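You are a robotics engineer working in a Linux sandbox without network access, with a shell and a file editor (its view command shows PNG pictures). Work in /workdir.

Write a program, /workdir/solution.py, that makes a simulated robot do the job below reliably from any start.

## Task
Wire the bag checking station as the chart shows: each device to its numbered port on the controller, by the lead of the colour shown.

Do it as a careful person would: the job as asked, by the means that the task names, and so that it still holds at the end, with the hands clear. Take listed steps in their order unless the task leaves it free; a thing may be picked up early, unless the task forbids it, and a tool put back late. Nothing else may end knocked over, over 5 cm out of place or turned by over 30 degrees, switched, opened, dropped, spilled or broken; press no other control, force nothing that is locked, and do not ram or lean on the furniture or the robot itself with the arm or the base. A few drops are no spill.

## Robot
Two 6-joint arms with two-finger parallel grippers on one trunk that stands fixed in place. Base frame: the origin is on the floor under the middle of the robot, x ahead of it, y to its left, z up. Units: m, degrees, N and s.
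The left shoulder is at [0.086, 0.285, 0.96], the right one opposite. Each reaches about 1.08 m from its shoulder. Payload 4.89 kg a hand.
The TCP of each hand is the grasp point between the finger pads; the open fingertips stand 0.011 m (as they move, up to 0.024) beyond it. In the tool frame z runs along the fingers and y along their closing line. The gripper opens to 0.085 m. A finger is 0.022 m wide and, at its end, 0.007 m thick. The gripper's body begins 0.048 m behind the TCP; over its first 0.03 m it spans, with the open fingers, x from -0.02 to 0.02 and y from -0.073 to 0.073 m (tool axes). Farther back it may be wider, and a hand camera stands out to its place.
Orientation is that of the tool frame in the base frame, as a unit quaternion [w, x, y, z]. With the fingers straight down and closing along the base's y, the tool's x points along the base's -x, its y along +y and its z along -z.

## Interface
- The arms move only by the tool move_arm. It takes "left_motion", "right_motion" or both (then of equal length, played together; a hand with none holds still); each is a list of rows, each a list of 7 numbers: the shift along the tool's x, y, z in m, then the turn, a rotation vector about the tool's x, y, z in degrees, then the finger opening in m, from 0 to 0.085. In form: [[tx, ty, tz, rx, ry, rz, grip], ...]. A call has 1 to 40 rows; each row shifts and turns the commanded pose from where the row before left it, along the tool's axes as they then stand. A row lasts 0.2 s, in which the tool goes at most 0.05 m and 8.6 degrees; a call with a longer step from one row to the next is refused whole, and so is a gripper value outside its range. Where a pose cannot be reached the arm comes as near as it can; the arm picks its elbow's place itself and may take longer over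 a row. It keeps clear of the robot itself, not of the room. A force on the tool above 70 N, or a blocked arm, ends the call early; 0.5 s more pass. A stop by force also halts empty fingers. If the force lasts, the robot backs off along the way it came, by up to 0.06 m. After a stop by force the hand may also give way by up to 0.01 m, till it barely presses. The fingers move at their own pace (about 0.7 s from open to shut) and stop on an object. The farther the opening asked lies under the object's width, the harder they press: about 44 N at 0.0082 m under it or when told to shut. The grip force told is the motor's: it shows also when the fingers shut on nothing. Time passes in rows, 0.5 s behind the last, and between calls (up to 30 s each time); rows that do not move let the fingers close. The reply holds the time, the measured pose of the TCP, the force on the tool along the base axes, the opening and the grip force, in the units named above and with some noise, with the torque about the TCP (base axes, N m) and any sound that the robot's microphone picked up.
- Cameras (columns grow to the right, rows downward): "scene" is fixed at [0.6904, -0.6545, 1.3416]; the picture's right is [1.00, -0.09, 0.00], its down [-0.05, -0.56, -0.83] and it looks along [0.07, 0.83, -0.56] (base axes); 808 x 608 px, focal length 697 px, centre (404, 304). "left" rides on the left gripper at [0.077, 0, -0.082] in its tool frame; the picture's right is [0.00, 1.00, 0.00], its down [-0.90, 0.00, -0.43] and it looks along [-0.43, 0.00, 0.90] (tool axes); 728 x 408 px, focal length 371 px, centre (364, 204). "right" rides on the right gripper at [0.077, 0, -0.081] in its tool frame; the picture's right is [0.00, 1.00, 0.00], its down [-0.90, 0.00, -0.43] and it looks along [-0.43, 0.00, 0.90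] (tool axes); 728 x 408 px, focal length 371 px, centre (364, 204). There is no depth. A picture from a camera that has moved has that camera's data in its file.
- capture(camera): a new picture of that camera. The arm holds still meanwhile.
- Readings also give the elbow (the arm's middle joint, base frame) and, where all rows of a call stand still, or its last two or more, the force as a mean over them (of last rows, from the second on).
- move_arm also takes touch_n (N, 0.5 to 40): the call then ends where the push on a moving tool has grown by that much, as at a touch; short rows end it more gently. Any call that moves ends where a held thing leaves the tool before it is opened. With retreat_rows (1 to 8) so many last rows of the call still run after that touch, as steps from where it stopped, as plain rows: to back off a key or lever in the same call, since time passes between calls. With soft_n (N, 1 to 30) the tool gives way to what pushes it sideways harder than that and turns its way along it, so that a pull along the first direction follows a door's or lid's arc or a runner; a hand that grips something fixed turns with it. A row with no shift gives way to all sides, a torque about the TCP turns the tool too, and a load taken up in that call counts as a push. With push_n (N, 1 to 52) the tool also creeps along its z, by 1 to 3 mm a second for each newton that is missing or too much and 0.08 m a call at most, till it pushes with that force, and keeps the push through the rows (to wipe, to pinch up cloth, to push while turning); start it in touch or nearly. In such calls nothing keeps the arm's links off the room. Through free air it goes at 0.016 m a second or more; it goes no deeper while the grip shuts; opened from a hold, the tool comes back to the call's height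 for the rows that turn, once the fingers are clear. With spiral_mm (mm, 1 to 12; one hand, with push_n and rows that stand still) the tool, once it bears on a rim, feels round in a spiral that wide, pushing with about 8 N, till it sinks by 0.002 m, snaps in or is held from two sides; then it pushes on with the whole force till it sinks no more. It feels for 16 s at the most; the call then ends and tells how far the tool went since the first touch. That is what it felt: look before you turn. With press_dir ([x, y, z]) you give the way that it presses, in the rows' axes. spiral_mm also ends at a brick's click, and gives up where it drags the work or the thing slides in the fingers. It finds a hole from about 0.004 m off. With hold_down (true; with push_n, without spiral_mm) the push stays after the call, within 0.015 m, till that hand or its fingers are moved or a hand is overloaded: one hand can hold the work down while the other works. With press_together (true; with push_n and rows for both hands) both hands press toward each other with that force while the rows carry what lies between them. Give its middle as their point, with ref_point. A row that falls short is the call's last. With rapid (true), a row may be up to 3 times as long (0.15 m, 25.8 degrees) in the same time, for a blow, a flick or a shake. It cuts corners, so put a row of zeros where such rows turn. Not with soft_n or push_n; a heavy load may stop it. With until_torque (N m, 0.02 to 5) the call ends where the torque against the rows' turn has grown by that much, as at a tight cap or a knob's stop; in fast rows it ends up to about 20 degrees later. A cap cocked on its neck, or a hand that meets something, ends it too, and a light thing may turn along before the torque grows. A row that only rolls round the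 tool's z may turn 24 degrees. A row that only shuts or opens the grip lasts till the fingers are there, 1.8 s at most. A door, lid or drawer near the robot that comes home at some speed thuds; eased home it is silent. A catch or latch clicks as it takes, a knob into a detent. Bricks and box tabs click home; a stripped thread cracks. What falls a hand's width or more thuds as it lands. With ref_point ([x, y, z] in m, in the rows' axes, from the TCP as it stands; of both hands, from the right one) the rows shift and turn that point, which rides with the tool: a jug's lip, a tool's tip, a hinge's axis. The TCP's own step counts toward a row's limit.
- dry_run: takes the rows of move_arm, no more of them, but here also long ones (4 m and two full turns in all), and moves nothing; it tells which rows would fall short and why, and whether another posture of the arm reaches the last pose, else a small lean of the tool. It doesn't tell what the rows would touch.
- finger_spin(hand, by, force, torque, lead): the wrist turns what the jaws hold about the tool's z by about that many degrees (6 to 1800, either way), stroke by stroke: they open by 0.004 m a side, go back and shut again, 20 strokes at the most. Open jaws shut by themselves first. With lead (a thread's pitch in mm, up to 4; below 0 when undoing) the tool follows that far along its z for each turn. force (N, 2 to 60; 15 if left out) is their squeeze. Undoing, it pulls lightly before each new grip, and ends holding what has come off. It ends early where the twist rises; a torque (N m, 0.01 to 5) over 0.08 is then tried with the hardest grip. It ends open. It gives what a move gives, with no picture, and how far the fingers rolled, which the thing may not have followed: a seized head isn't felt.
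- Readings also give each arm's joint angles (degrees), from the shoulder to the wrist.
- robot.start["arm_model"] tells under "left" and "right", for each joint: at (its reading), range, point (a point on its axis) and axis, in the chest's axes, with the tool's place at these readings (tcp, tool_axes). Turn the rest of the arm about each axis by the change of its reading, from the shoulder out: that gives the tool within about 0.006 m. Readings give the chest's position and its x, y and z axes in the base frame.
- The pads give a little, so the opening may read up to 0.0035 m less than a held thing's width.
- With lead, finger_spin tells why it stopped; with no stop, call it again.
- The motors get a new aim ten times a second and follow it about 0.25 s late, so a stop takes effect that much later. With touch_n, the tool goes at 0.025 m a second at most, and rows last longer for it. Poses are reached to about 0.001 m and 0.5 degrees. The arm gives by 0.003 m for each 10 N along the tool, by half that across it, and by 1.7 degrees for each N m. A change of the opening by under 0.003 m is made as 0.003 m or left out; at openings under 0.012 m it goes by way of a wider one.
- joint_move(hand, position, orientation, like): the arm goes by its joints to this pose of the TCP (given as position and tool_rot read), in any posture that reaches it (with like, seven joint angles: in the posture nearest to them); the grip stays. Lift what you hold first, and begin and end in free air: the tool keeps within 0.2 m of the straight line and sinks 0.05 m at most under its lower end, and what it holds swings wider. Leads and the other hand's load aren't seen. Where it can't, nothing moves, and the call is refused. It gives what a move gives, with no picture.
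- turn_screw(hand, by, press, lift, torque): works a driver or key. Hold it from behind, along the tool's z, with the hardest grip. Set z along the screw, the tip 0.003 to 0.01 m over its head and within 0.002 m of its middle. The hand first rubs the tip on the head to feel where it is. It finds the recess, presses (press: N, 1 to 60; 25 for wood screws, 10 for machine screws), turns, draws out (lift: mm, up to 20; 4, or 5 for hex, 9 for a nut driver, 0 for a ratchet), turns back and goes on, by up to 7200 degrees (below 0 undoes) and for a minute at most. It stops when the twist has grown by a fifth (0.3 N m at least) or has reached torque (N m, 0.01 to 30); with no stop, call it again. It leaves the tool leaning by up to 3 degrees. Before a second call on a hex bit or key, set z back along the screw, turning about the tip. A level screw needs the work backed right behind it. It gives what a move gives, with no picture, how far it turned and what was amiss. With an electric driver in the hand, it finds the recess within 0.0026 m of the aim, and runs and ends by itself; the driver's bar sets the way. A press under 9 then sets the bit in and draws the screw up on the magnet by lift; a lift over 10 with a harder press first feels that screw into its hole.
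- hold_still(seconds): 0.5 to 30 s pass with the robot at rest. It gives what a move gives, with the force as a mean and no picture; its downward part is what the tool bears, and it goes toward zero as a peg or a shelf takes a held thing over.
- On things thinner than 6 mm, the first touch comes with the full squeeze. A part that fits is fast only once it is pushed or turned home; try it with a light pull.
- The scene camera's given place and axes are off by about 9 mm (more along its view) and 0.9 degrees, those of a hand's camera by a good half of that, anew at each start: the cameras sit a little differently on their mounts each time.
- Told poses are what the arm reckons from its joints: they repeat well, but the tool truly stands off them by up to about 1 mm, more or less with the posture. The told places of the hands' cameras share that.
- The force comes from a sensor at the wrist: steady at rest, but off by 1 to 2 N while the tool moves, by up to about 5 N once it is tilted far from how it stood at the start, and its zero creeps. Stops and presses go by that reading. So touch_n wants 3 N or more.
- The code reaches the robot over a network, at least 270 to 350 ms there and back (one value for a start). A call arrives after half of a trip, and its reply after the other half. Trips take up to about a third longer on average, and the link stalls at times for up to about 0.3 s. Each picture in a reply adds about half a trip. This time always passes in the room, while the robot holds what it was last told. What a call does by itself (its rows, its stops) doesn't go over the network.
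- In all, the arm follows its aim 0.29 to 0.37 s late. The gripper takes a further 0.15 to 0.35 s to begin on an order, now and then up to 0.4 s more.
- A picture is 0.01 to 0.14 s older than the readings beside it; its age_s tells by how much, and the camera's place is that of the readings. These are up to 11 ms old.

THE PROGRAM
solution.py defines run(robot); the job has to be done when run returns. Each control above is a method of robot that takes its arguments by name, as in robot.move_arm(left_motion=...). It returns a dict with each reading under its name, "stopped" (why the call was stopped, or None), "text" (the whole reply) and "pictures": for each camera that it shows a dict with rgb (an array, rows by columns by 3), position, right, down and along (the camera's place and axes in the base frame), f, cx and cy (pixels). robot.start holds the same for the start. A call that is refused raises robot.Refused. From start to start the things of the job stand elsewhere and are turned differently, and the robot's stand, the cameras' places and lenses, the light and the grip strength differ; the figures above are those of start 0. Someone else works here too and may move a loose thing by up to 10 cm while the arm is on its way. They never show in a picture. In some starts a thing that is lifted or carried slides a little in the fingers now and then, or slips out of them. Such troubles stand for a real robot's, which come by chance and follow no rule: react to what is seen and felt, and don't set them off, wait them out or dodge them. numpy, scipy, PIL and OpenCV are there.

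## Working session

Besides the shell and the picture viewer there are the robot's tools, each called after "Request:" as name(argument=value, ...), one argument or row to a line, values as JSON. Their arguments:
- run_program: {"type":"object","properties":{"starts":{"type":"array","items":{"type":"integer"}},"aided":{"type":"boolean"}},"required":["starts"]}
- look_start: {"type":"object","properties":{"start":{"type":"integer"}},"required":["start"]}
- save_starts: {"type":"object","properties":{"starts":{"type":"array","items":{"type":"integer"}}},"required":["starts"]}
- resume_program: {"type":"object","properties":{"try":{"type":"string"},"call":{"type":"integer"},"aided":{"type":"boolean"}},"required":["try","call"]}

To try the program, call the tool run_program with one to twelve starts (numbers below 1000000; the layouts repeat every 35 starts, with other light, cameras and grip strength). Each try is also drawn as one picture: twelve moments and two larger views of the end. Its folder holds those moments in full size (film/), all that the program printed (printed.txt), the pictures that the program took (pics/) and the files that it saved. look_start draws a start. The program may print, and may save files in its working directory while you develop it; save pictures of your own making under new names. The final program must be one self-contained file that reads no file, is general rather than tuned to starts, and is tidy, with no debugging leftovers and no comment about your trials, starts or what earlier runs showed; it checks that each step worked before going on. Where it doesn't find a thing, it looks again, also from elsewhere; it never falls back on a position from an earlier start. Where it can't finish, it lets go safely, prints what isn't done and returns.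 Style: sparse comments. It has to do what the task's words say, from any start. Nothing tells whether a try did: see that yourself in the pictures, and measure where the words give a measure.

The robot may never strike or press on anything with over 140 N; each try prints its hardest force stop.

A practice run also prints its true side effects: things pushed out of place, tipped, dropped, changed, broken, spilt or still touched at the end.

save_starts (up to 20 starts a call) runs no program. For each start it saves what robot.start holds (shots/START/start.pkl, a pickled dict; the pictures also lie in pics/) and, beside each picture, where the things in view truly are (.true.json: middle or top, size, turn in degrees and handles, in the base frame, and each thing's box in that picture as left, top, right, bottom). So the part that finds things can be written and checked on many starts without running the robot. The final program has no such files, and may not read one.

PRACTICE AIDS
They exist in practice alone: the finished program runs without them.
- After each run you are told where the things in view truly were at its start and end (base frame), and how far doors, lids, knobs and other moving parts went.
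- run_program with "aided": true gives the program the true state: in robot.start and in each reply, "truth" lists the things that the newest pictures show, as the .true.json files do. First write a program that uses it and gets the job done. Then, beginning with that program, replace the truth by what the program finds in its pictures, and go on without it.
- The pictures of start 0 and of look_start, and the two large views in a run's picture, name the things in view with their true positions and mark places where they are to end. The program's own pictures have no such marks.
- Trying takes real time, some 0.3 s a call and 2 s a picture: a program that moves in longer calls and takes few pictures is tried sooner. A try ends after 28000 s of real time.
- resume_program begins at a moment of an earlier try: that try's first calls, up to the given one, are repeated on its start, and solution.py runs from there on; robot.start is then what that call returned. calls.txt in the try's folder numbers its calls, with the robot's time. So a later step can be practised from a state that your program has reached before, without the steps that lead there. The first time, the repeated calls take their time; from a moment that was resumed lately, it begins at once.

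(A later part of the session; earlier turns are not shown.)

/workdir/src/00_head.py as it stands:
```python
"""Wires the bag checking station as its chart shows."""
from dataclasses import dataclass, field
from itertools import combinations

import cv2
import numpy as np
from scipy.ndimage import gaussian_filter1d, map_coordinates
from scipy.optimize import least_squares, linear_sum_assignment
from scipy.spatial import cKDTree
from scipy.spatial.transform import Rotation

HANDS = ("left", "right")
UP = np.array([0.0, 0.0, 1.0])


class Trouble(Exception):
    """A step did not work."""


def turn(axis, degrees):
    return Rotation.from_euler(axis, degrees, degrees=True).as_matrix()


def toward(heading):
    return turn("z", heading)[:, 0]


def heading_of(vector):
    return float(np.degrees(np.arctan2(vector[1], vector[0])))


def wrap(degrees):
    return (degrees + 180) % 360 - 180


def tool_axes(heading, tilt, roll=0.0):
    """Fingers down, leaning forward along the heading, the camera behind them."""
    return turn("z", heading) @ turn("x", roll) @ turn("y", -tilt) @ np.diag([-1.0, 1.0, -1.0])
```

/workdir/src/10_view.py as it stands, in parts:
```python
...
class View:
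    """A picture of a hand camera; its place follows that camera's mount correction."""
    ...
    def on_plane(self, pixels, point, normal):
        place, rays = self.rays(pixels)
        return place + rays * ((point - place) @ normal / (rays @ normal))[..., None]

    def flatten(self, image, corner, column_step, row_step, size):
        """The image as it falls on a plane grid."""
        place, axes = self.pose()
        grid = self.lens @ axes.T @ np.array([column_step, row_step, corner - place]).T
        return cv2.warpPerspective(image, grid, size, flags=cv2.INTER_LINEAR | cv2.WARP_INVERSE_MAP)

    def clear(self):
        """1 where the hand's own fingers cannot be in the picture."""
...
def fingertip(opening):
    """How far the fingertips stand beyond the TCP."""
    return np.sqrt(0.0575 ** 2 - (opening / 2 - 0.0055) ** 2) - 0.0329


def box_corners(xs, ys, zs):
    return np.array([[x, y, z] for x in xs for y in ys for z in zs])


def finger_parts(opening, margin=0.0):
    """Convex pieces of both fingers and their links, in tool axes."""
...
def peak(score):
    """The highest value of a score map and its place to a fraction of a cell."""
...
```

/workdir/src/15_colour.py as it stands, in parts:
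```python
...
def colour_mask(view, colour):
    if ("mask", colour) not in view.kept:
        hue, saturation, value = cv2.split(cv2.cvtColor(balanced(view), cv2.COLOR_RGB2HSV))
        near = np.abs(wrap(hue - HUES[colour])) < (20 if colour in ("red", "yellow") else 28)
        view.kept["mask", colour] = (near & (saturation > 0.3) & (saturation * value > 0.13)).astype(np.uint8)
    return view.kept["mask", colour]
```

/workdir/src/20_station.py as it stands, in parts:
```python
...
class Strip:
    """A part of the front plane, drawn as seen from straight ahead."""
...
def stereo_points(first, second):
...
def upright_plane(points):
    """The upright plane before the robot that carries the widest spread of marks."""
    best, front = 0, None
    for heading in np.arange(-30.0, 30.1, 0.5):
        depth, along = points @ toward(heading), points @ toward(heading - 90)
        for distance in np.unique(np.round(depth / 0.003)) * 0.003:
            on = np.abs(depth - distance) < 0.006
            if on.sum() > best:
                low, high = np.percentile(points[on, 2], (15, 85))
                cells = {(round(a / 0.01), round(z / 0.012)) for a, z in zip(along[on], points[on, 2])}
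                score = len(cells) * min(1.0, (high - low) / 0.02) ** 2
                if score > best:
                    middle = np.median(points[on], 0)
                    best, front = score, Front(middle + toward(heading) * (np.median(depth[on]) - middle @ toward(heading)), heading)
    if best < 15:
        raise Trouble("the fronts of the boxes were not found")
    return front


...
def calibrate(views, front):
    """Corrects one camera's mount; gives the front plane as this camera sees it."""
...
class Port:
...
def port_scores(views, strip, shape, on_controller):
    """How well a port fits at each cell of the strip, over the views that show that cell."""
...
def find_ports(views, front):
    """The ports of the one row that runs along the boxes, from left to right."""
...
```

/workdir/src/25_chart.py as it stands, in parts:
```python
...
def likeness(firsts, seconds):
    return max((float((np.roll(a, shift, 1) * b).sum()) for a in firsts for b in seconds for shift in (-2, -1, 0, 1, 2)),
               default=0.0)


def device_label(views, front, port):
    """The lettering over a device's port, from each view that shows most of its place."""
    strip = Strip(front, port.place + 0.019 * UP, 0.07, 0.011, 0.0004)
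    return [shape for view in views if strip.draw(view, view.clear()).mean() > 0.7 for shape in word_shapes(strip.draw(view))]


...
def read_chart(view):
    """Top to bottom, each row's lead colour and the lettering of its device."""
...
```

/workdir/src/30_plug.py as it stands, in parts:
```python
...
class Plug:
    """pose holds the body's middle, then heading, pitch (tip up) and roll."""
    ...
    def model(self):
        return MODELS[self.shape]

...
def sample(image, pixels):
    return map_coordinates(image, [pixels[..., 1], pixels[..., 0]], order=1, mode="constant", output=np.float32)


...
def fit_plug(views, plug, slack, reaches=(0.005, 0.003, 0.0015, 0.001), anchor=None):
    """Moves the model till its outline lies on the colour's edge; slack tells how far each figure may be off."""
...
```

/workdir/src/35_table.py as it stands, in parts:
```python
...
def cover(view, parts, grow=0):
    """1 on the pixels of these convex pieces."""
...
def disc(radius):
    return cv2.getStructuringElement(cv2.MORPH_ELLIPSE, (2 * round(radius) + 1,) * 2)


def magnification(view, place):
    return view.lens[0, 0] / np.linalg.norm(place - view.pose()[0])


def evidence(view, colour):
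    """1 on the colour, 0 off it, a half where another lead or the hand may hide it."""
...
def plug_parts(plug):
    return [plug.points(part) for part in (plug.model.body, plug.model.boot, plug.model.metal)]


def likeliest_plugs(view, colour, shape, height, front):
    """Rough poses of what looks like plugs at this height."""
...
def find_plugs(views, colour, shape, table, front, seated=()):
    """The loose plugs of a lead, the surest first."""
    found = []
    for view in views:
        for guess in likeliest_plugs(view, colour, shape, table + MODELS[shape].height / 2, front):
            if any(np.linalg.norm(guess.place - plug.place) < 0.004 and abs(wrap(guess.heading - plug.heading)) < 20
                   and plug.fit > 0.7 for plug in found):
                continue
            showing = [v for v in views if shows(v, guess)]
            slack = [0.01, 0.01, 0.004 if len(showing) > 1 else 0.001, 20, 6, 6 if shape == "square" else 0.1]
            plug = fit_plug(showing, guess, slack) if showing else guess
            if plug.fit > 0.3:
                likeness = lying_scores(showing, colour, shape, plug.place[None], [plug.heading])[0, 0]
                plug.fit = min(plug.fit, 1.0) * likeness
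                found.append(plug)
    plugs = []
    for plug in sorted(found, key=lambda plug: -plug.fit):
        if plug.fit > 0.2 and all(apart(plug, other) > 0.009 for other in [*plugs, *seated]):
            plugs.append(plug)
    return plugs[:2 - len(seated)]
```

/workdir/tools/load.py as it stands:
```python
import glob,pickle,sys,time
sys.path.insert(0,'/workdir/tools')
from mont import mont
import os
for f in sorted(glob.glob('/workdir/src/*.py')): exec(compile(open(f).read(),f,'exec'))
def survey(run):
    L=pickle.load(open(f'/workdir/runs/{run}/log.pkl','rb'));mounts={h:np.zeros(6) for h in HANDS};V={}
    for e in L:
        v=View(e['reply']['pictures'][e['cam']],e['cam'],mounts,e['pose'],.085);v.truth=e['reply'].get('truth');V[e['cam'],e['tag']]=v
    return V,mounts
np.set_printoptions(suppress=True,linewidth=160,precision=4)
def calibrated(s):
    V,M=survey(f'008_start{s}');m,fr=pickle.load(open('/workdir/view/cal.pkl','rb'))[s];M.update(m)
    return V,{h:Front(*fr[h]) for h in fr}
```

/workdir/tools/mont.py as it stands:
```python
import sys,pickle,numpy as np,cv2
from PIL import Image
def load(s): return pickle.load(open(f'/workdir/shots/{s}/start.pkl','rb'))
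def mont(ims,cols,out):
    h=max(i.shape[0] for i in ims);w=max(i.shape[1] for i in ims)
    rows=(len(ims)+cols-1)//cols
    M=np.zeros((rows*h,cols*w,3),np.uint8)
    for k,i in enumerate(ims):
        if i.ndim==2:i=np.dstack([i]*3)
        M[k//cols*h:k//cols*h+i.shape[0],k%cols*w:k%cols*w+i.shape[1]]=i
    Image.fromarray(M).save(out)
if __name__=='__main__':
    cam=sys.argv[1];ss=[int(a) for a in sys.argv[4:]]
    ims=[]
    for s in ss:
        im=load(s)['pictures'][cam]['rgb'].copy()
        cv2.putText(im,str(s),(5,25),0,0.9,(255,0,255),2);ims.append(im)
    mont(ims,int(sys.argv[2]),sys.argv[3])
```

```bash
cd /workdir; cat > src/40_plan.py <<'E'

# ---------------------------------------------------------------- planning

TILT = 20.0
# How far behind the front each tier of the station begins, and its height.
TIERS = ((0.0, 0.09), (0.008, 0.145), (0.022, 0.17))


@cache
def hand_points(opening):
    """Points all over the hand, in tool axes."""
    parts = finger_parts(opening) + [box_corners((-0.038, 0.038), (-0.03, 0.03), (-0.07, -0.15)),
                                     box_corners((-0.02, 0.02), (-0.045, 0.045), (-0.07, -0.15)),
                                     box_corners((-0.062, -0.03), (-0.022, 0.022), (-0.076, -0.125)),
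                                     box_corners((0.055, 0.1), (-0.03, 0.03), (-0.065, -0.115))]
    points = np.vstack([np.linspace(a, b, 6) for part in parts for a, b in combinations(part, 2)])
    return points[np.unique(np.round(points / 0.004), axis=0, return_index=True)[1]]


@dataclass
class Bench:
    front: Front
    table: float
    ports: list

    def at(self, along, gap, height):
        return self.front.at(along, self.table + height) - gap * self.front.inward

    def room(self, pose, opening):
        """How far the hand in this pose stays from the boxes and from the plugs in them."""
        points = pose[0] + hand_points(round(opening, 3)) @ pose[1].T
        gap, height = self.front.gap(points), points[:, 2] - self.table
        rooms = [np.hypot(np.maximum(gap + back, 0), np.maximum(height - top, 0)).min() for back, top in TIERS]
        for port in self.ports:
            if port.seated:
                aside = np.hypot(self.front.along(points) - self.front.along(port.place), points[:, 2] - port.place[2])
                rooms.append(np.hypot(np.maximum(aside - 0.009, 0), np.maximum(gap - 0.035, 0)).min())
        return min(rooms)

    def seat(self, port, colour):
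        """The plug as it sits when it is home."""
        middle = port.place - self.front.inward * MODELS[port.shape].length / 2
        return Plug(colour, port.shape, np.r_[middle, self.front.heading, 0, 0])


def any_lead(view):
    if "any lead" not in view.kept:
        view.kept["any lead"] = np.max([colour_mask(view, colour) for colour in HUES], 0)
    return view.kept["any lead"]


class Clutter:
    """Tells where cords and plugs may be, leaving out the given pieces."""

    def __init__(self, views, place, left_out=(), colours=HUES, margin=0.0015):
        self.maps = []
        for view in views:
            scale = magnification(view, place)
            leads = np.max([colour_mask(view, colour) for colour in colours], 0) & ~cover(view, left_out, 0.002 * scale)
            bare = view.clear() & ~cv2.dilate(any_lead(view), disc(margin * scale))
            self.maps.append((view, cv2.dilate(leads, disc(margin * scale)), bare))

    def taken(self, points):
        shown, ruled_out = np.zeros((2, len(points)), bool)
        for view, leads, bare in self.maps:
            pixels = view.pixels(points)
            shown |= sample(leads, pixels) > 0.5
            ruled_out |= sample(bare, pixels) > 0.5
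        return shown & ~ruled_out


@dataclass
class Grasp:
    """point is where the middle between the fingertips goes."""
    point: np.ndarray
    heading: float
    tilt: float
    opening: float
    crowding: float = 0.0

    def pose(self, back=0.0):
        axes = tool_axes(self.heading, self.tilt)
        return self.point - axes[:, 2] * (fingertip(self.opening) + back), axes

    def swept(self, left, right):
        """Points that the fingers pass as they come down and shut on a thing reaching this far to each side."""
        outer = self.opening / 2 + 0.007
        across = np.r_[np.arange(-outer, -right, 0.0015), np.arange(outer, left, -0.0015)]
        local = box_corners(np.linspace(-0.011, 0.011, 9), across, np.arange(0, -0.045, -0.002))
        return self.point + local @ self.pose()[1].T


def plug_grasps(bench, plug):
    """Ways to take a plug so that it can be pushed in, for which the hand has room; the widest first."""
    axes = turn("z", plug.heading)
    for spare, shift in ((0.008, 0), (0.006, 0), (0.006, 0.003), (0.006, -0.003), (0.004, 0), (0.004, 0.0015), (0.004, -0.0015)):
        grasp = Grasp(plug.place + axes @ [-0.002, shift, -0.002], plug.heading, TILT, plug.model.width + 2 * spare)
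        if min(bench.room(grasp.pose(back), grasp.opening) for back in (0.0, 0.03)) > 0.004:
            yield grasp, shift


def plan_grasp(bench, views, plug):
    """The least crowded way to take the plug, if there is room for one."""
    clutter, half = Clutter(views, plug.place, plug_parts(plug)[:2]), plug.model.width / 2
    over = plug.points(box_corners(np.arange(-0.012, 0.027, 0.002), (-0.002, 0.002), (0.006, 0.009, 0.012)))
    grasps = []
    for grasp, shift in plug_grasps(bench, plug):
        points = np.vstack([grasp.swept(half - shift + 0.002, half + shift + 0.002), over])
        grasp.crowding = clutter.taken(points).sum()
        grasps.append(grasp)
    return min(grasps, key=lambda grasp: max(grasp.crowding, 3), default=None)


def trace_cord(views, plug, table):
    """Points along the plug's cord, 5 mm apart, as it would lie on the table."""
    view = views[0]
    level = cv2.GaussianBlur(evidence(view, plug.colour), (0, 0), 1.0)
    start = view.pixels(plug.points([-plug.model.length / 2 - 0.011, 0, 0]))
    points, heading, unseen = [view.on_plane(start, UP * (table + 0.002), UP)], plug.heading + 180, 0
    bends = np.arange(-48.0, 49.0, 4.0)
    ways = np.array([toward(bend) for bend in bends])
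    while len(points) < 160 and unseen < 5:
        ahead = points[-1] + np.multiply.outer([0.003, 0.005, 0.007, 0.009, 0.012], ways @ turn("z", heading).T)
        levels = sample(level, view.pixels(ahead))
        best = np.argmax(gaussian_filter1d(levels.mean(0), 1.5) - 0.15 * (bends / 48) ** 2)
        if levels[:, best].mean() < -0.2:
            break
        unseen = unseen + 1 if levels[1, best] < 0.1 else 0
        heading += bends[best]
        points.append(ahead[1, best])
    return np.array(points[:len(points) - unseen])


def cord_grasps(bench, views, plug, cord):
    """Free places to pinch the cord, each with the length of cord up to the plug."""
    clutter = Clutter(views, plug.place, margin=0.001)
    for k in range(4, len(cord) - 2):
        stretch = cord[k - 2:k + 3]
        if any(sample(evidence(view, plug.colour), view.pixels(stretch)).mean() < -0.1 for view in views):
            continue
        along = heading_of(stretch[-1] - stretch[0])
        for tilt, heading in product((0.0, 15.0), sorted((along, wrap(along + 180)), key=abs)):
            point = cord[k] + 0.011 * (toward(heading) * 0.6 * (tilt > 0) + UP * np.sin(np.radians(tilt))) - 0.0015 * UP
            grasp = Grasp(point, heading, tilt, 0.016)
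            if abs(heading) < 125 and bench.room(grasp.pose(), grasp.opening) > 0.006:
                grasp.crowding = clutter.taken(grasp.swept(0.0065, 0.0065)).sum()
                yield grasp, 0.005 * k
                break


def trail(plug, start, end, length):
    """The plug as it would lie after its cord, held at this length, was drawn from start to end."""
    back = plug.model.length / 2 + 0.011
    middle, rear = plug.place.copy(), plug.points([-back, 0, 0])
    for hand in np.linspace(start, end, 20):
        pull = (hand - rear) * [1, 1, 0]
        rear = rear + pull * max(0.0, 1 - length / np.linalg.norm(pull))
        middle = rear + (middle - rear) * back / np.linalg.norm(middle - rear)
    return Plug(plug.colour, plug.shape, np.r_[middle, heading_of(middle - rear), 0, 0])


def plan_drags(bench, views, plug, anchor=None):
    """Ways to draw a plug by its cord to where it can be taken, the best first.

    anchor is the port that holds the lead's other end, and a length that the lead is sure to have."""
    cord = trace_cord(views, plug, bench.table)
    pinches = sorted(cord_grasps(bench, views, plug, cord), key=lambda item: item[1] + 0.004 * min(item[0].crowding, 100))
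    others = Clutter(views, plug.place, colours=[colour for colour in HUES if colour != plug.colour], margin=0.004)
    everything = Clutter(views, plug.place, plug_parts(plug), margin=0.004)
    around = box_corners(np.arange(-0.02, 0.031, 0.005), np.arange(-0.025, 0.026, 0.005), (-0.005,))
    first, last = (bench.front.along(bench.ports[k].place) for k in (0, -1))
    drags, tried = [], []
    for pinch, length in pinches:
        if len(tried) == 3 or any(abs(length - other) < 0.03 for other in tried):
            continue
        tried.append(length)
        lift = np.clip(0.4 * length, 0.012, 0.09)
        for heading, pull in product(np.arange(-180, 180, 15.0), (0.04, 0.07, 0.1)):
            end = cord[0] + toward(heading) * (length + pull)
            if not (0.08 < bench.front.gap(end) < 0.27 and first - 0.08 < bench.front.along(end) < last + 0.08):
                continue
            if anchor and np.linalg.norm(end - anchor[0]) > max(anchor[1] - length, np.linalg.norm(pinch.point - anchor[0])):
                continue
            landed = trail(plug, pinch.point, end, length)
            axes = tool_axes(landed.heading, TILT)
            room = bench.room((landed.place + 0.02 * UP - 0.01 * toward(landed.heading), axes), 0.03)
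            spin = wrap(heading_of(end - landed.place) - heading_of(pinch.point - cord[0]))
            cost = (length + 0.004 * min(pinch.crowding, 100) + 0.5 * np.linalg.norm(end - pinch.point)
                    + 15 * max(0.0, 0.03 - room) + 0.004 * max(0.0, abs(landed.heading) - 100)
                    + 8 * max(0.0, bench.front.gap(landed.place) - 0.23)
                    + 1.0 * others.taken(landed.points(around)).mean() + 0.5 * everything.taken(landed.points(around)).mean()
                    + 5 * max(0.0, 0.04 - np.linalg.norm(landed.place - plug.place)))
            drags.append((cost, pinch, lift, Grasp(end * [1, 1, 0] + pinch.point * UP, np.clip(pinch.heading + spin, -125, 125),
                                                   pinch.tilt, pinch.opening), landed))
    return [drag[1:] for drag in sorted(drags, key=lambda drag: drag[0])]
E
cat > src/50_arms.py <<'E'

# ---------------------------------------------------------------- moving

def steps_between(start, goal, step):
    """Poses on the straight way from one pose to another, the goal last."""
    spin = Rotation.from_matrix(start[1].T @ goal[1]).as_rotvec()
    count = max(1, int(np.ceil(max(np.linalg.norm(goal[0] - start[0]) / step, np.degrees(np.linalg.norm(spin)) / 7.5))))
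    return [(start[0] + (goal[0] - start[0]) * part, start[1] @ Rotation.from_rotvec(spin * part).as_matrix())
            for part in np.arange(1, count + 1) / count]


class Arms:
    def __init__(self, robot):
        self.robot, self.reading, self.heard = robot, robot.start, []
        self.openings = dict.fromkeys(HANDS, 0.085)
        self.mounts = {hand: np.zeros(6) for hand in HANDS}

    def pose(self, hand):
        turned = Rotation.from_quat(np.roll(self.reading[f"{hand}_tool_rot"], -1))
        return np.array(self.reading[f"{hand}_position"]), turned.as_matrix()

    def width(self, hand):
        return self.reading[f"{hand}_gripper_width"]

    def path(self, hand, way, step=0.04):
        poses = [self.pose(hand)]
        for goal in way:
            poses += steps_between(poses[-1], goal, step)
        return poses

    def rows(self, hand, way, step=0.04):
        poses = self.path(hand, way, step)
        return [np.r_[(b[0] - a[0]) @ a[1], Rotation.from_matrix(a[1].T @ b[1]).as_rotvec(degrees=True),
                      self.openings[hand]].tolist() for a, b in zip(poses, poses[1:])]

    def play(self, motions, **options):
        """Runs rows for one hand or both; tells whether they were stopped."""
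        count = max(map(len, motions.values()))
        motions = {f"{hand}_motion": rows + [[0.0] * 6 + rows[-1][6:]] * (count - len(rows)) for hand, rows in motions.items()}
        for first in range(0, count, 40):
            self.reading = self.robot.move_arm(**{name: rows[first:first + 40] for name, rows in motions.items()}, **options)
            self.heard.append(str(self.reading.get("heard", "")))
            if self.reading["stopped"]:
                return True
        return False

    def miss(self, hand, goal):
        """How far the fingertips are from where this pose has them."""
        place, axes = self.pose(hand)
        return np.linalg.norm(place - goal[0]) + 0.05 * Rotation.from_matrix(axes.T @ goal[1]).magnitude()

    def go(self, ways, within=0.006, step=0.04, **options):
        """Takes each hand along its poses, through free air."""
        for _ in range(3):
            if self.play({hand: self.rows(hand, way, step) for hand, way in ways.items()}, **options):
                raise Trouble("a move was stopped: " + self.reading["stopped"])
            ways = {hand: way[-1:] for hand, way in ways.items() if self.miss(hand, way[-1]) > within}
            if not ways:
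                return
        if any(self.miss(hand, way[-1]) > within + 0.003 for hand, way in ways.items()):
            raise Trouble("a pose was not reached")

    def feel(self, hand, shift, force=3.5, step=0.002):
        """Creeps on till a touch; tells whether there was one."""
        place, axes = self.pose(hand)
        return self.play({hand: self.rows(hand, [(place + shift, axes)], step)}, touch_n=force)

    def grip(self, hand, opening):
        self.openings[hand] = opening
        self.play({hand: [[0.0] * 6 + [opening]] * 2})

    def reaches(self, hand, way):
        reply = self.robot.dry_run(**{f"{hand}_motion": self.rows(hand, way, 0.2)[:40]})
        return reply

    def look(self, hand):
        picture = self.robot.capture(camera=hand)["pictures"][hand]
        return View(picture, hand, self.mounts, self.pose(hand), self.width(hand))
E
sed -i 's/^from itertools import combinations/from functools import cache\nfrom itertools import combinations, product/; s/from dataclasses import dataclass, field/from dataclasses import dataclass/' src/00_head.py
python --version
cat > tools/t_plan.py <<'E'
exec(open('/workdir/tools/load.py').read())
SH={'red':'round','yellow':'round','green':'square','blue':'square'}
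def top(v,z=.742):
    return np.ascontiguousarray(v.flatten(v.rgb,np.array([.92,.6,z]),np.array([0,-.001,0]),np.array([-.001,0,0]),(950,340)))
def px(p): p=np.asarray(p);return np.stack([(.6-p[...,1])*1e3,(.92-p[...,0])*1e3],-1).round().astype(np.int32)
def dplug(im,p,c): cv2.polylines(im,[cv2.convexHull(px(p.points(p.model.body)))],True,c,1);cv2.line(im,tuple(px(p.place)),tuple(px(p.tip())),c,1)
def dgrasp(im,g,c):
    R=g.pose()[1]
    for s in (-1,1): cv2.polylines(im,[cv2.convexHull(px(g.point+box_corners((-.011,.011),(s*g.opening/2,s*(g.opening/2+.007)),(0,))@R.T))],True,c,1)
if __name__=='__main__':
  ims=[]
  for s in map(int,sys.argv[1:]):
    V,F=calibrated(s);t0=time.time()
    ports=[Port(np.array([.885,y,.778]),'round',False) for y in (.48,-.21)]
    im=np.hstack([top(V['left','leads'])[:,:480],top(V['right','leads'])[:,480:]])
    for h,cols in (('left',('red','blue')),('right',('green','yellow'))):
        b=Bench(F[h],.74,ports);vs=[V[h,'leads'],V[h,'top']]
        for col in cols:
            for p in find_plugs(vs,col,SH[col],.740,F[h]):
                p.pose[2]=.747
                dplug(im,p,(255,255,255));g=plan_grasp(b,vs,p)
                if g: dgrasp(im,g,(0,0,0) if g.crowding<=3 else (255,0,255))
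                if not g or g.crowding>3:
                    c=trace_cord(vs,p,.74);cv2.polylines(im,[px(c)],False,(0,255,255),1)
                    D=plan_drags(b,vs,p)
                    print(s,col,g and g.crowding,len(c),len(D),D and (D[0][0].crowding,D[0][0].heading,D[0][0].tilt,D[0][1]),round(time.time()-t0,1))
                    if D: pin,lift,end,land=D[0];dgrasp(im,pin,(255,255,0));dgrasp(im,end,(255,128,0));dplug(im,land,(255,128,0));cv2.line(im,tuple(px(pin.point)),tuple(px(end.point)),(255,128,0),1)
    ims.append(im)
  mont(ims,2,'/workdir/view/a.png')
E
python tools/t_plan.py 0 2 4 6 8 9 10 11
```

```text
Python 3.13.15
0 red None 38 0 [] 0.3
0 red None 53 80 (np.int64(546), 74.7266139683275, 15.0, np.float64(0.012)) 0.4
0 green None 99 38 (np.int64(291), 52.712459156168336, 0.0, np.float64(0.012)) 0.9
0 yellow 1035 160 109 (np.int64(0), 79.38895458345013, 0.0, np.float64(0.018)) 1.2
0 yellow 795 123 98 (np.int64(0), 88.1798984654045, 0.0, np.float64(0.012)) 1.4
2 red None 48 0 [] 0.2
4 red None 1 0 [] 0.2
4 green None 31 0 [] 0.6
6 red None 52 0 [] 0.3
6 red None 50 38 (np.int64(413), -69.90248668860573, 15.0, np.float64(0.07800000000000001)) 0.3
6 green None 26 0 [] 0.7
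6 green None 32 0 [] 0.8
8 red None 50 0 [] 0.2
8 red 318 50 98 (np.int64(703), 70.1092634890138, 0.0, np.float64(0.012)) 0.4
8 blue 15 100 136 (np.int64(390), 62.25683014982393, 0.0, np.float64(0.012)) 0.7
8 green None 22 0 [] 0.9
9 red None 43 0 [] 0.2
9 green None 33 0 [] 0.6
10 red None 50 0 [] 0.3
10 red None 54 77 (np.int64(54), 81.05804380162965, 0.0, np.float64(0.09)) 0.3
10 green None 41 0 [] 0.7
10 green 11 46 104 (np.int64(17), -73.22336454796148, 0.0, np.float64(0.072)) 0.9
11 green None 98 35 (np.int64(152), -41.739864181754456, 15.0, np.float64(0.09)) 0.7
11 green 21 98 116 (np.int64(260), -81.37273491280749, 0.0, np.float64(0.012)) 0.8
```

View /workdir/view/a.png

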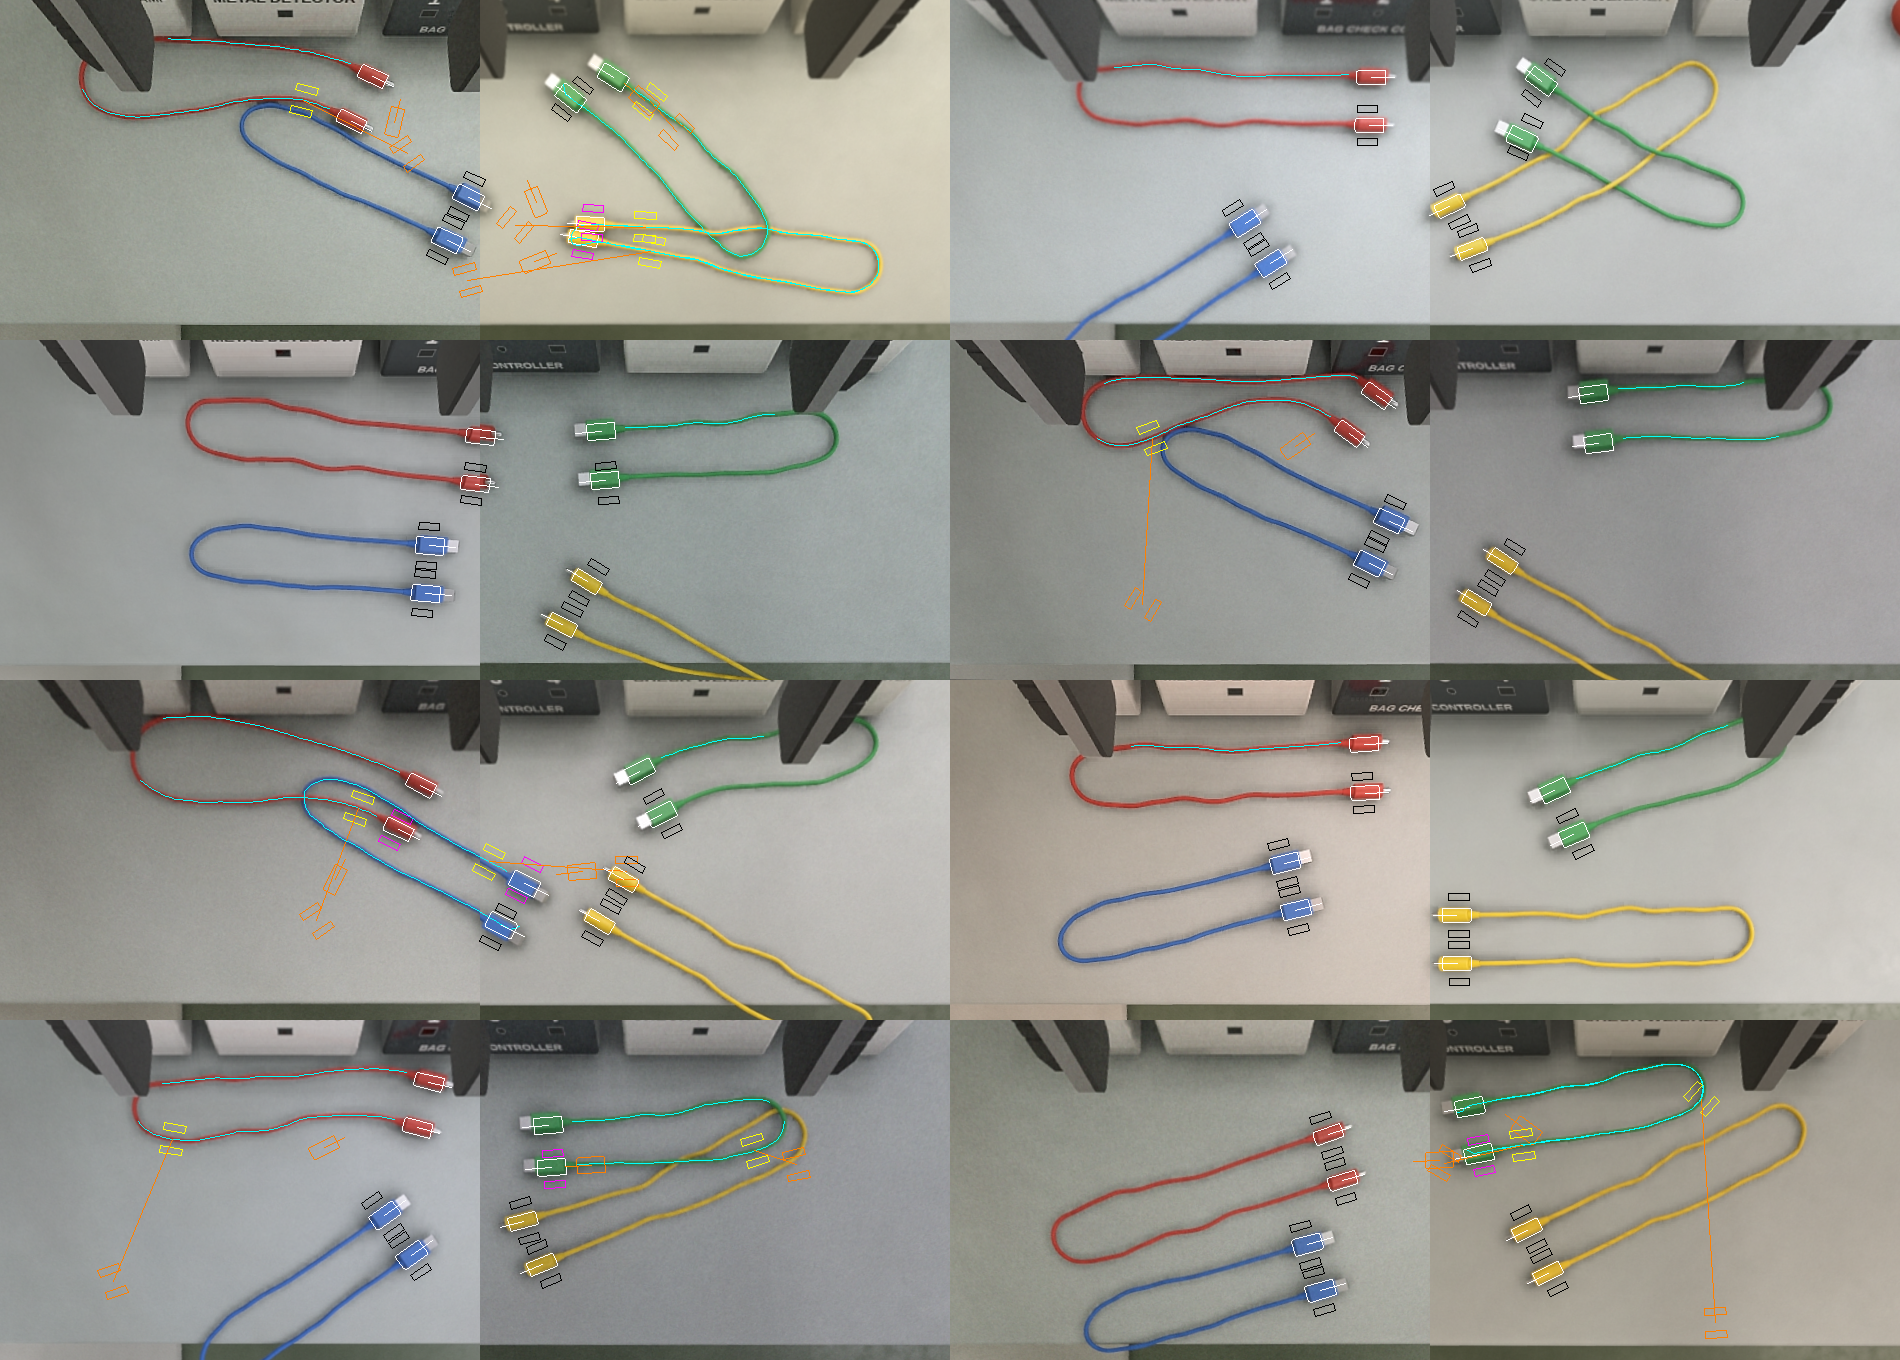

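```bash
cd /workdir; python - <<'E'
import re
p='src/40_plan.py';s=open(p).read()
s=s.replace('''    clutter = Clutter(views, plug.place, margin=0.001)
    for k in range(4, len(cord) - 2):''','''    for k in range(4, len(cord) - 2):''')
s=s.replace('''                grasp.crowding = clutter.taken(grasp.swept(0.0065, 0.0065)).sum()
''','''                own = [point + box_corners(*[(-0.003, 0.003)] * 3) for point in cord[max(0, k - 8):k + 9]]
                grasp.crowding = Clutter(views, cord[k], own, margin=0.001).taken(grasp.swept(0.003, 0.003)).sum()
''')
open(p,'w').write(s)
E
cat > src/60_job.py <<'E'

# ---------------------------------------------------------------- the job

@dataclass(eq=False)
class Lead:
    colour: str
    number: int
    ports: list
    hand: str
    tries: int = 0

    @property
    def shape(self):
        return self.ports[0].shape

    @property
    def open_ports(self):
        return [port for port in self.ports if not port.seated]


class Job:
    def __init__(self, robot):
        self.arms = Arms(robot)
        self.homes = {hand: self.arms.pose(hand) for hand in HANDS}
        self.benches, self.ports, self.leads = {}, [], []
        self.views = {hand: [] for hand in HANDS}

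    # -------- getting to know the station

    def look_with_both(self, poses):
        self.arms.go({hand: [pose] for hand, pose in zip(HANDS, poses)}, within=0.02)
        views = [self.arms.look(hand) for hand in HANDS]
        for view in views:
            self.views[view.hand].append(view)
        return views

    def find_front(self):
        points = []
        for ahead, tilt in ((0.73, 30), (0.68, 35), (0.78, 40)):
            pairs = [self.look_with_both([(np.array([ahead, y + shift, 0.96]), tool_axes(0, tilt)) for y in (0.3, -0.04)])
                     for shift in (0.07, -0.03)]
            points += [stereo_points(*pair) for pair in zip(*pairs)]
            with suppress(Trouble):
                return upright_plane(np.vstack(points))
        raise Trouble("the fronts of the boxes were not found")

    def survey_from(self, front, stands):
        for along, gap, height, heading, tilt in stands:
            places = [front.at(front.along(np.array([front.point[0], y, 0])) + along, front.point[2] + height) - gap * front.inward
                      for y in (0.3, -0.04)]
            self.look_with_both([(place, tool_axes(front.heading + heading, tilt)) for place in places])

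    def survey(self):
        front = self.find_front()
        self.survey_from(front, [(0, 0.09, 0.13, 0, 0), (0.02, 0.095, 0.08, -30, 25), (0.07, 0.095, 0.055, 0, 30),
                                 (-0.05, 0.095, 0.055, 0, 30), (-0.02, 0.095, 0.08, 30, 25)])
        fronts = {hand: calibrate(self.views[hand], front) for hand in HANDS}
        for more in ([(-0.12, 0.1, 0.07, 0, 30), (0.12, 0.1, 0.07, 0, 30)], [(-0.2, 0.12, 0.07, 0, 35), (0.2, 0.12, 0.07, 0, 35)], []):
            self.ports = merged([find_ports(self.views[hand], fronts[hand]) for hand in HANDS], front)
            if sorted(port.on_controller for port in self.ports) == [False] * 4 + [True] * 4:
                break
            self.survey_from(front, more)
        else:
            raise Trouble("the eight ports were not all found")
        table = np.median([port.place[2] for port in self.ports]) - 0.04
        self.benches = {hand: Bench(fronts[hand], table, self.ports) for hand in HANDS}
        self.arms.go({hand: [self.rest(hand)] for hand in HANDS}, within=0.02)
        self.read_wiring()
        for hand in HANDS:
            self.touch_table(hand)

    def rest(self, hand):
        return np.array([0.55, 0.45 if hand == "left" else -0.35, 1.02]), tool_axes(0, 0)

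    def read_wiring(self):
        bench = self.benches["left"]
        sockets = [port for port in self.ports if port.on_controller]
        devices = [port for port in self.ports if not port.on_controller]
        labels = [[shape for hand in HANDS for shape in device_label(self.views[hand], self.benches[hand].front, port)]
                  for port in devices]
        middle = bench.front.along(np.mean([port.place for port in sockets], 0))
        for along, gap, height, tilt in ((0, 0.11, 0.25, 55), (0.04, 0.07, 0.25, 60), (-0.06, 0.16, 0.28, 60), (0.08, 0.16, 0.26, 65)):
            self.travel("left", (bench.at(middle + along, gap, height), tool_axes(bench.front.heading, tilt)))
            with suppress(Trouble):
                chart = read_chart(self.arms.look("left"))
                match = np.array([[likeness(words, label) * (socket.shape == device.shape) for device, label in zip(devices, labels)]
                                  for (_, words), socket in zip(chart, sockets)])
                rows, columns = linear_sum_assignment(-match)
                if np.sort(match[rows, columns])[1] > 0.6 and match[rows, columns].min() > 0:
                    for row, column in zip(rows, columns):
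                        hand = "left" if bench.front.along(devices[column].place) < middle else "right"
                        self.leads.append(Lead(chart[row][0], row + 1, [sockets[row], devices[column]], hand))
                    return
        raise Trouble("the chart could not be read")

    def touch_table(self, hand):
        bench, views = self.benches[hand], self.overview(hand)
        around = box_corners(np.arange(-0.03, 0.031, 0.004), np.arange(-0.03, 0.031, 0.004), (0.0, 0.01))
        middle = bench.front.along(self.arms.pose(hand)[0])
        spots = [bench.at(middle + along, gap, 0.0) for gap in (0.15, 0.12, 0.18, 0.09, 0.21)
                 for along in sorted(np.arange(-0.2, 0.21, 0.02), key=abs)]
        clutter = Clutter(views, spots[0], margin=0.004)
        spot = min(spots, key=lambda spot: clutter.taken(spot + around).sum())
        self.travel(hand, Grasp(spot + 0.015 * UP, 0, 0, self.arms.openings[hand]).pose())
        if not self.arms.feel(hand, -0.035 * UP):
            raise Trouble("the table was not felt")
        bench.table = self.arms.pose(hand)[0][2] - fingertip(self.arms.width(hand))
        self.rise(hand)

    # -------- moving about

    def rise(self, hand):
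        """Straight back out along the fingers, then up clear of the station."""
        bench, (place, axes) = self.benches[hand], self.arms.pose(hand)
        if place[2] < bench.table + 0.15:
            back = place - 0.05 * axes[:, 2]
            high = bench.at(bench.front.along(back), max(bench.front.gap(back), 0.07), max(0.17, back[2] - bench.table))
            self.arms.go({hand: [(back, axes), (high, axes)]}, within=0.02)

    def travel(self, hand, goal, within=0.006):
        """Takes the empty hand to a pose from above, the other hand out of its way."""
        other = HANDS[hand == "left"]
        if self.arms.miss(other, self.rest(other)) > 0.03:
            self.rise(other)
            self.arms.go({other: [self.rest(other)]}, within=0.02)
        self.rise(hand)
        bench, way = self.benches[hand], [goal]
        if goal[0][2] < bench.table + 0.15:
            way.insert(0, (bench.at(bench.front.along(goal[0]), max(bench.front.gap(goal[0]), 0.07), 0.17), goal[1]))
        self.guarded(hand, way, within=within)

    def guarded(self, hand, way, **options):
        if min(self.benches[hand].room(pose, self.arms.openings[hand]) for pose in self.arms.path(hand, way, 0.01)[1:]) <= 0:
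            raise Trouble("the hand has no room for its way")
        self.arms.go({hand: way}, **options)

    def overview(self, hand, shift=0.0):
        bench = self.benches[hand]
        first, last = (bench.front.along(self.ports[k].place) for k in (0, -1))
        middle = first + (last - first) * (0.22 if hand == "left" else 0.78) + shift
        inward = 1 if hand == "left" else -1
        self.arms.openings[hand], views = 0.03, []
        for along, gap, height, tilt in ((middle - 0.04 * inward, 0.1, 0.27, -14), (middle + 0.06 * inward, 0.19, 0.2, 0)):
            self.travel(hand, (bench.at(along, gap, height), tool_axes(bench.front.heading, tilt)), within=0.03)
            views.append(self.arms.look(hand))
        return views

    # -------- one plug

    def loose_plugs(self, hand, views, lead):
        bench = self.benches[hand]
        seated = [bench.seat(port, lead.colour) for port in lead.ports if port.seated]
        return find_plugs(views, lead.colour, lead.shape, bench.table, bench.front, seated)

    def come_down(self, hand, grasp):
        """Lowers the open fingers along themselves till they are just off the table."""
        bench = self.benches[hand]
        self.arms.openings[hand] = grasp.opening
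        self.guarded(hand, [grasp.pose(0.022)], within=0.0008)
        touched = self.arms.feel(hand, 0.027 * grasp.pose()[1][:, 2], step=0.003)
        place, axes = self.arms.pose(hand)
        lowest = (place + axes[:, 2] * fingertip(grasp.opening))[2] - 0.011 * abs(axes[2, 0]) - bench.table
        return touched, lowest

    def pick(self, hand, views, plug, grasp):
        bench = self.benches[hand]
        self.arms.openings[hand] = 0.04
        self.travel(hand, grasp.pose(0.045))
        near = self.arms.look(hand)
        again = look_again(near, plug, bench)
        if np.linalg.norm(again.place - plug.place) > 0.008:
            raise Trouble("the plug has moved")
        plug, grasp = again, plan_grasp(bench, [*views, near], again)
        if grasp is None:
            raise Trouble("there is no room to take the plug")
        touched, lowest = self.come_down(hand, grasp)
        if lowest > 0.006:
            raise Trouble("the fingers came down on something")
        place, axes = self.arms.pose(hand)
        if touched:
            self.arms.go({hand: [(place + 0.001 * UP, axes)]})
        self.arms.grip(hand, 0.0)
        if not self.holds(hand, plug):
            raise Trouble("the fingers did not get the plug")
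        place, axes = self.arms.pose(hand)
        return (plug.place - place) @ axes * [1, 0, 1]

    def holds(self, hand, plug):
        return -0.003 < self.arms.width(hand) - plug.model.width < 0.0015

    def carry(self, hand, plug, held, port):
        bench, (place, axes) = self.benches[hand], self.arms.pose(hand)
        ahead = tool_axes(bench.front.heading, TILT)
        standoff = bench.seat(port, plug.colour).place - bench.front.inward * (plug.model.tip + 0.018) - ahead @ held
        way = [(place + 0.02 * UP, axes),
               (bench.at(bench.front.along(place), max(bench.front.gap(place), 0.1), 0.1), axes),
               (bench.at(bench.front.along(standoff), 0.09, 0.1), ahead), (standoff, ahead)]
        self.guarded(hand, way, within=0.002, touch_n=9)
        if not self.holds(hand, plug):
            raise Trouble("the plug slipped out of the fingers")

    def insert(self, hand, plug, held, port):
        bench = self.benches[hand]
        for _ in range(3):
            view, (place, axes) = self.arms.look(hand), self.arms.pose(hand)
            seen = fit_held(view, plug, held)
            hole = sight_port(view, bench.front, port)
            level = turn("z", bench.front.heading) @ turn("y", seen.pose[4]) @ turn("z", -bench.front.heading)
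            square = turn("z", wrap(bench.front.heading - heading_of(-axes[:, 0]))) @ level @ axes
            held = (seen.place - place) @ axes
            tip = (seen.tip() - place) @ axes
            before = (hole - 0.004 * bench.front.inward - square @ tip, square)
            self.guarded(hand, [before], within=0.0006)
            self.arms.heard.clear()
            self.arms.feel(hand, (0.004 + plug.model.tip) * bench.front.inward, force=4)
            self.arms.play({hand: [[0.0] * 7] * 3}, push_n=28, spiral_mm=4, press_dir=(bench.front.inward @ square).tolist())
            place, axes = self.arms.pose(hand)
            depth = (place + axes @ tip - hole) @ bench.front.inward
            if any("snap" in sound for sound in self.arms.heard):
                port.seated = plug.colour
                return
            self.arms.go({hand: [(place - (depth + 0.018) * bench.front.inward, axes)]}, step=0.005)
            if not self.holds(hand, plug):
                raise Trouble("the plug slipped out of the fingers")
        raise Trouble("the plug did not click in")

    def let_go(self, hand):
        """Sets down whatever the hand holds and comes away."""
        if self.arms.openings[hand] == 0 and self.arms.width(hand) > 0.0008 and hand in self.benches:
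            bench, (place, axes) = self.benches[hand], self.arms.pose(hand)
            if place[2] > bench.table + 0.035:
                out = bench.at(bench.front.along(place), np.clip(bench.front.gap(place), 0.11, 0.22), place[2] - bench.table)
                with suppress(Trouble):
                    self.arms.go({hand: [(out, axes)]}, touch_n=9)
                self.arms.feel(hand, (bench.table + 0.029 - place[2]) * UP, step=0.005)
        self.release(hand)

    def release(self, hand):
        if self.arms.openings[hand] == 0:
            self.arms.grip(hand, self.arms.width(hand) + 0.012)
        self.rise(hand)

    def drag(self, hand, views, plug, pinch, lift, end):
        """Draws a plug into the open by its cord."""
        self.arms.openings[hand] = 0.04
        self.travel(hand, pinch.pose(0.04))
        shift = cord_offset(self.arms.look(hand), plug.colour, pinch, self.benches[hand].table)
        pinch.point = pinch.point + shift
        touched, lowest = self.come_down(hand, pinch)
        place, axes = self.arms.pose(hand)
        self.arms.grip(hand, 0.0)
        if not 0.0008 < self.arms.width(hand) < 0.0055:
            raise Trouble("the fingers did not get the cord")
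        goal, turned = end.pose()
        out = place + (goal - place) * 0.25
        self.guarded(hand, [(place + 0.01 * UP, axes), (out + lift * UP, axes), (goal + lift * UP, turned), (goal + 0.008 * UP, turned)],
                     within=0.02, touch_n=9)
        self.release(hand)

    def port_for(self, lead, plug, plugs):
        """The open port that leaves the lead uncrossed."""
        ports = sorted(lead.open_ports, key=lambda port: self.ports.index(port))
        others = [other for other in plugs if other is not plug]
        if others and (others[0].place - plug.place) @ toward(plug.heading + 90) > 0:
            return ports[-1]
        return ports[0]

    def step(self, lead):
        """Looks at a lead and does the next thing for it."""
        hand, bench = lead.hand, self.benches[lead.hand]
        views = self.overview(hand)
        plugs = self.loose_plugs(hand, views, lead)
        if not plugs:
            raise Trouble("no loose plug was seen")
        plugs.sort(key=lambda plug: bench.front.gap(plug.place))
        plug = plugs[0]
        grasp = plan_grasp(bench, views, plug)
        if grasp is None or grasp.crowding > 20:
            seated = [port.place for port in lead.ports if port.seated]
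            anchor = (seated[0], np.linalg.norm(lead.ports[0].place - lead.ports[1].place) + 0.05) if seated else None
            drags = plan_drags(bench, views, plug, anchor)
            if not drags:
                raise Trouble("no way to free the plug was found")
            pinch, lift, end, _ = drags[0]
            return self.drag(hand, views, plug, pinch, lift, end)
        port = self.port_for(lead, plug, plugs)
        held = self.pick(hand, views, plug, grasp)
        self.carry(hand, plug, held, port)
        self.insert(hand, plug, held, port)
        self.release(hand)

    def wire(self):
        for lead in sorted(self.leads, key=lambda lead: ("red", "blue", "green", "yellow").index(lead.colour)):
            while lead.open_ports and lead.tries < 6:
                lead.tries += 1
                try:
                    self.step(lead)
                except Trouble as trouble:
                    print(f"{lead.colour} lead: {trouble}")
                    self.let_go(lead.hand)

    def finish(self):
        for hand in self.benches:
            self.let_go(hand)
            self.arms.go({hand: [self.rest(hand)]}, within=0.03)


def run(robot):
    job = Job(robot)
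    try:
        job.survey()
        job.wire()
    except Trouble as trouble:
        print(f"Stopped: {trouble}")
    job.finish()
    for lead in job.leads:
        if lead.open_ports:
            print(f"Not done: the {lead.colour} lead")
E
cat >> src/20_station.py <<'E'


def merged(rows, front):
    ports = []
    for port in (port for row in rows for port in row):
        if all(np.linalg.norm(port.place - other.place) > 0.025 for other in ports):
            ports.append(port)
    return sorted(ports, key=lambda port: front.along(port.place))


def sight_port(view, front, port):
    """Where this view has the port."""
    strip = Strip(front, front.at(front.along(port.place), port.place[2]), 0.017, 0.015, 0.0004)
    score = port_scores([view], strip, port.shape, port.on_controller)
    top, cell = peak(score[22:-22, 27:-27])
    if top < 0.45:
        return strip.point(np.array(strip.size) // 2)
    return strip.point(cell + (27, 22))
E
cat >> src/35_table.py <<'E'


def look_again(view, plug, bench):
    """The plug as a close view has it."""
    guesses = [plug] + [guess for guess in likeliest_plugs(view, plug.colour, plug.shape, plug.place[2], bench.front)
                        if np.linalg.norm(guess.place - plug.place) < 0.01]
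    slack = [0.01, 0.01, 0.0007, 20, 4, 6 if plug.shape == "square" else 0.1]
    found = max((fit_plug([view], guess, slack) for guess in guesses), key=lambda found: found.fit)
    if found.fit < 0.4:
        raise Trouble("the plug is no longer where it was")
    return found


def fit_held(view, plug, held):
    """The plug between the fingers, which may have slid or swung in them."""
    place, axes = view.tool
    heading = heading_of(axes[:, 1]) - 90
    pitch = np.degrees(np.arctan2(axes[:, 2] @ toward(heading), -axes[2, 2])) - TILT
    best = None
    for slide, swing in ((0, 0), (0.006, 0), (-0.006, 0), (0, 20), (0, -20)):
        middle = place + axes @ held + slide * toward(heading)
        guess = Plug(plug.colour, plug.shape, np.r_[middle, heading, pitch + swing, 0])
        found = fit_plug([view], guess, [0.003, 0.002, 0.003, 1, 6, 1], reaches=(0.004, 0.002, 0.001, 0.001))
        if best is None or found.fit > best.fit + 0.03:
            best = found
        if best.fit > 0.9:
            break
    if best.fit < 0.5:
        raise Trouble("the plug does not sit well in the fingers")
    return best


def cord_offset(view, colour, pinch, table):
    """The shift across the fingers that brings the cord midway between them."""
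    across, steps = toward(pinch.heading + 90), np.arange(-0.008, 0.0081, 0.0005)
    middle = pinch.point * [1, 1, 0] + (table + 0.002) * UP - 0.006 * (pinch.tilt > 0) * toward(pinch.heading)
    points = middle + np.multiply.outer(steps, across) + np.multiply.outer([-0.004, 0, 0.004], toward(pinch.heading))[:, None]
    levels = gaussian_filter1d(sample(colour_mask(view, colour), view.pixels(points)).mean(0), 3)
    best = np.argmax(levels * (1 - 30 * np.abs(steps)))
    if levels[best] < 0.5:
        raise Trouble("the cord is no longer where it was")
    return steps[best] * across
E
python - <<'E'
p='/workdir/src/00_head.py';s=open(p).read()
s=s.replace('from dataclasses import','from contextlib import suppress\nfrom dataclasses import',1);open(p,'w').write(s)
p='/workdir/src/35_table.py';s=open(p).read()
s=s.replace('''            if plug.fit > 0.3:
''','''            if plug.fit > 0.3:
                if plug.place[2] < guess.place[2] + 0.003:
                    plug = fit_plug(showing, plug, [0.01, 0.01, 0.0002, *slack[3:]], (0.002, 0.001), guess.pose)
''');open(p,'w').write(s)
E
cat > dev/hook.py <<'E'


# ---------------- development logging
import pickle, time as _time
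class _Rec:
    def __init__(s, robot): s.r = robot; s.start = robot.start; s.Refused = robot.Refused; s.log = [('start', {}, s.strip(robot.start))]; s.n = 0
    def strip(s, r):
        r = dict(r)
        if r.get('pictures'): r['pictures'] = {c: {k: v for k, v in p.items() if k != 'rgb'} for c, p in r['pictures'].items()}
        return r
    def __getattr__(s, name):
        def call(**kw):
            r = getattr(s.r, name)(**kw); s.log.append((name, kw, s.strip(r))); _N[0] = len(s.log) - 1; _LAST[0] = r
            return r
        return call
_N = [0]; _LAST = [None]; _OUT = []
def _f(x):
    if isinstance(x, Plug): return f"{x.colour[0]}({x.pose[0]:.4f},{x.pose[1]:.4f},{x.pose[2]:.4f} h{x.pose[3]:.0f} p{x.pose[4]:.0f} r{x.pose[5]:.0f} f{x.fit:.2f})"
    if isinstance(x, Grasp): return f"G({x.point[0]:.3f},{x.point[1]:.3f} h{x.heading:.0f} t{x.tilt:.0f} w{x.opening:.3f} c{x.crowding})"
    if isinstance(x, Port): return f"P({x.place[1]:.4f},{x.place[2]:.4f})"
    if isinstance(x, Lead): return x.colour
    if isinstance(x, (View, Bench, Front, Job, Arms)): return ''
    if isinstance(x, np.ndarray): return str(np.round(x, 4).tolist()) if x.size < 5 else f'[{len(x)}]'
    if isinstance(x, (list, tuple)): return ' '.join(filter(None, map(_f, x[:4])))
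    if isinstance(x, float): return f'{x:.4f}'
    return str(x)
def _say(*a): _OUT.append(f'{_N[0]:3d} ' + ' '.join(map(str, a)))
def _spy(owner, name, args=False, result=True, pre=False, post=None):
    get = owner.get if isinstance(owner, dict) else lambda n: getattr(owner, n, None)
    f = get(name)
    if f is None: return
    def g(*a, **k):
        if pre: _say(name.upper(), _f([x for x in a if _f(x)]))
        try: r = f(*a, **k)
        except Trouble as e:
            if not getattr(e, 'said', 0): _say('  !!', name, e); e.said = 1
            raise
        if result: _say(' ', name, _f(a) if args else '', '->', _f(r[:1] if name == 'plan_drags' else r), post(*a) if post else '')
        return r
    owner.__setitem__(name, g) if isinstance(owner, dict) else setattr(owner, name, g)
_G = globals()
for _n in ('find_plugs', 'plan_grasp', 'plan_drags', 'look_again', 'fit_held', 'sight_port', 'cord_offset'): _spy(_G, _n)
for _n in ('step', 'drag', 'pick', 'carry', 'insert', 'let_go', 'turn_over', 'review'): _spy(Job, _n, result=False, pre=True)
_spy(Job, 'come_down'); _spy(Job, 'touch_table', post=lambda s, h: s.benches[h].table)
_spy(Arms, 'grip', args=True, post=lambda s, h, o: s.width(h))
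_spy(Arms, 'feel', post=lambda s, h, *a: f"{s.pose(h)[0]} F{s.reading[h + '_wrist_force']}")
_play = Arms.play
def _p(s, m, **o):
    r = _play(s, m, **o); h = list(m)[0]
    if 'push_n' in o or s.reading.get('heard') or (r and o.get('touch_n', 99) > 5): _say('  play', {k: v for k, v in o.items() if k != 'press_dir'}, s.pose(h)[0], s.reading[h + '_wrist_force'], s.reading.get('heard'), (s.reading['stopped'] or '')[26:90])
    return r
Arms.play = _p
_run = run
def run(robot):
    rec = _Rec(robot)
    try: _run(rec)
    finally:
        _say('END t', _LAST[0].get('t'), 'cpu', round(_time.process_time(), 1))
        pickle.dump(rec.log, open('log.pkl', 'wb')); open('trace.txt', 'w').write('\n'.join(_OUT) + '\n')
E
cat > tools/build.sh <<'E'
#!/bin/bash
cd /workdir; cat src/*.py "$@" > solution.py; python -c "import ast;ast.parse(open('solution.py').read())"; python -m pyflakes solution.py 2>/dev/null | head; wc -l solution.py
E
chmod +x tools/build.sh; tools/build.sh dev/hook.py
```

```text
1406 solution.py
```

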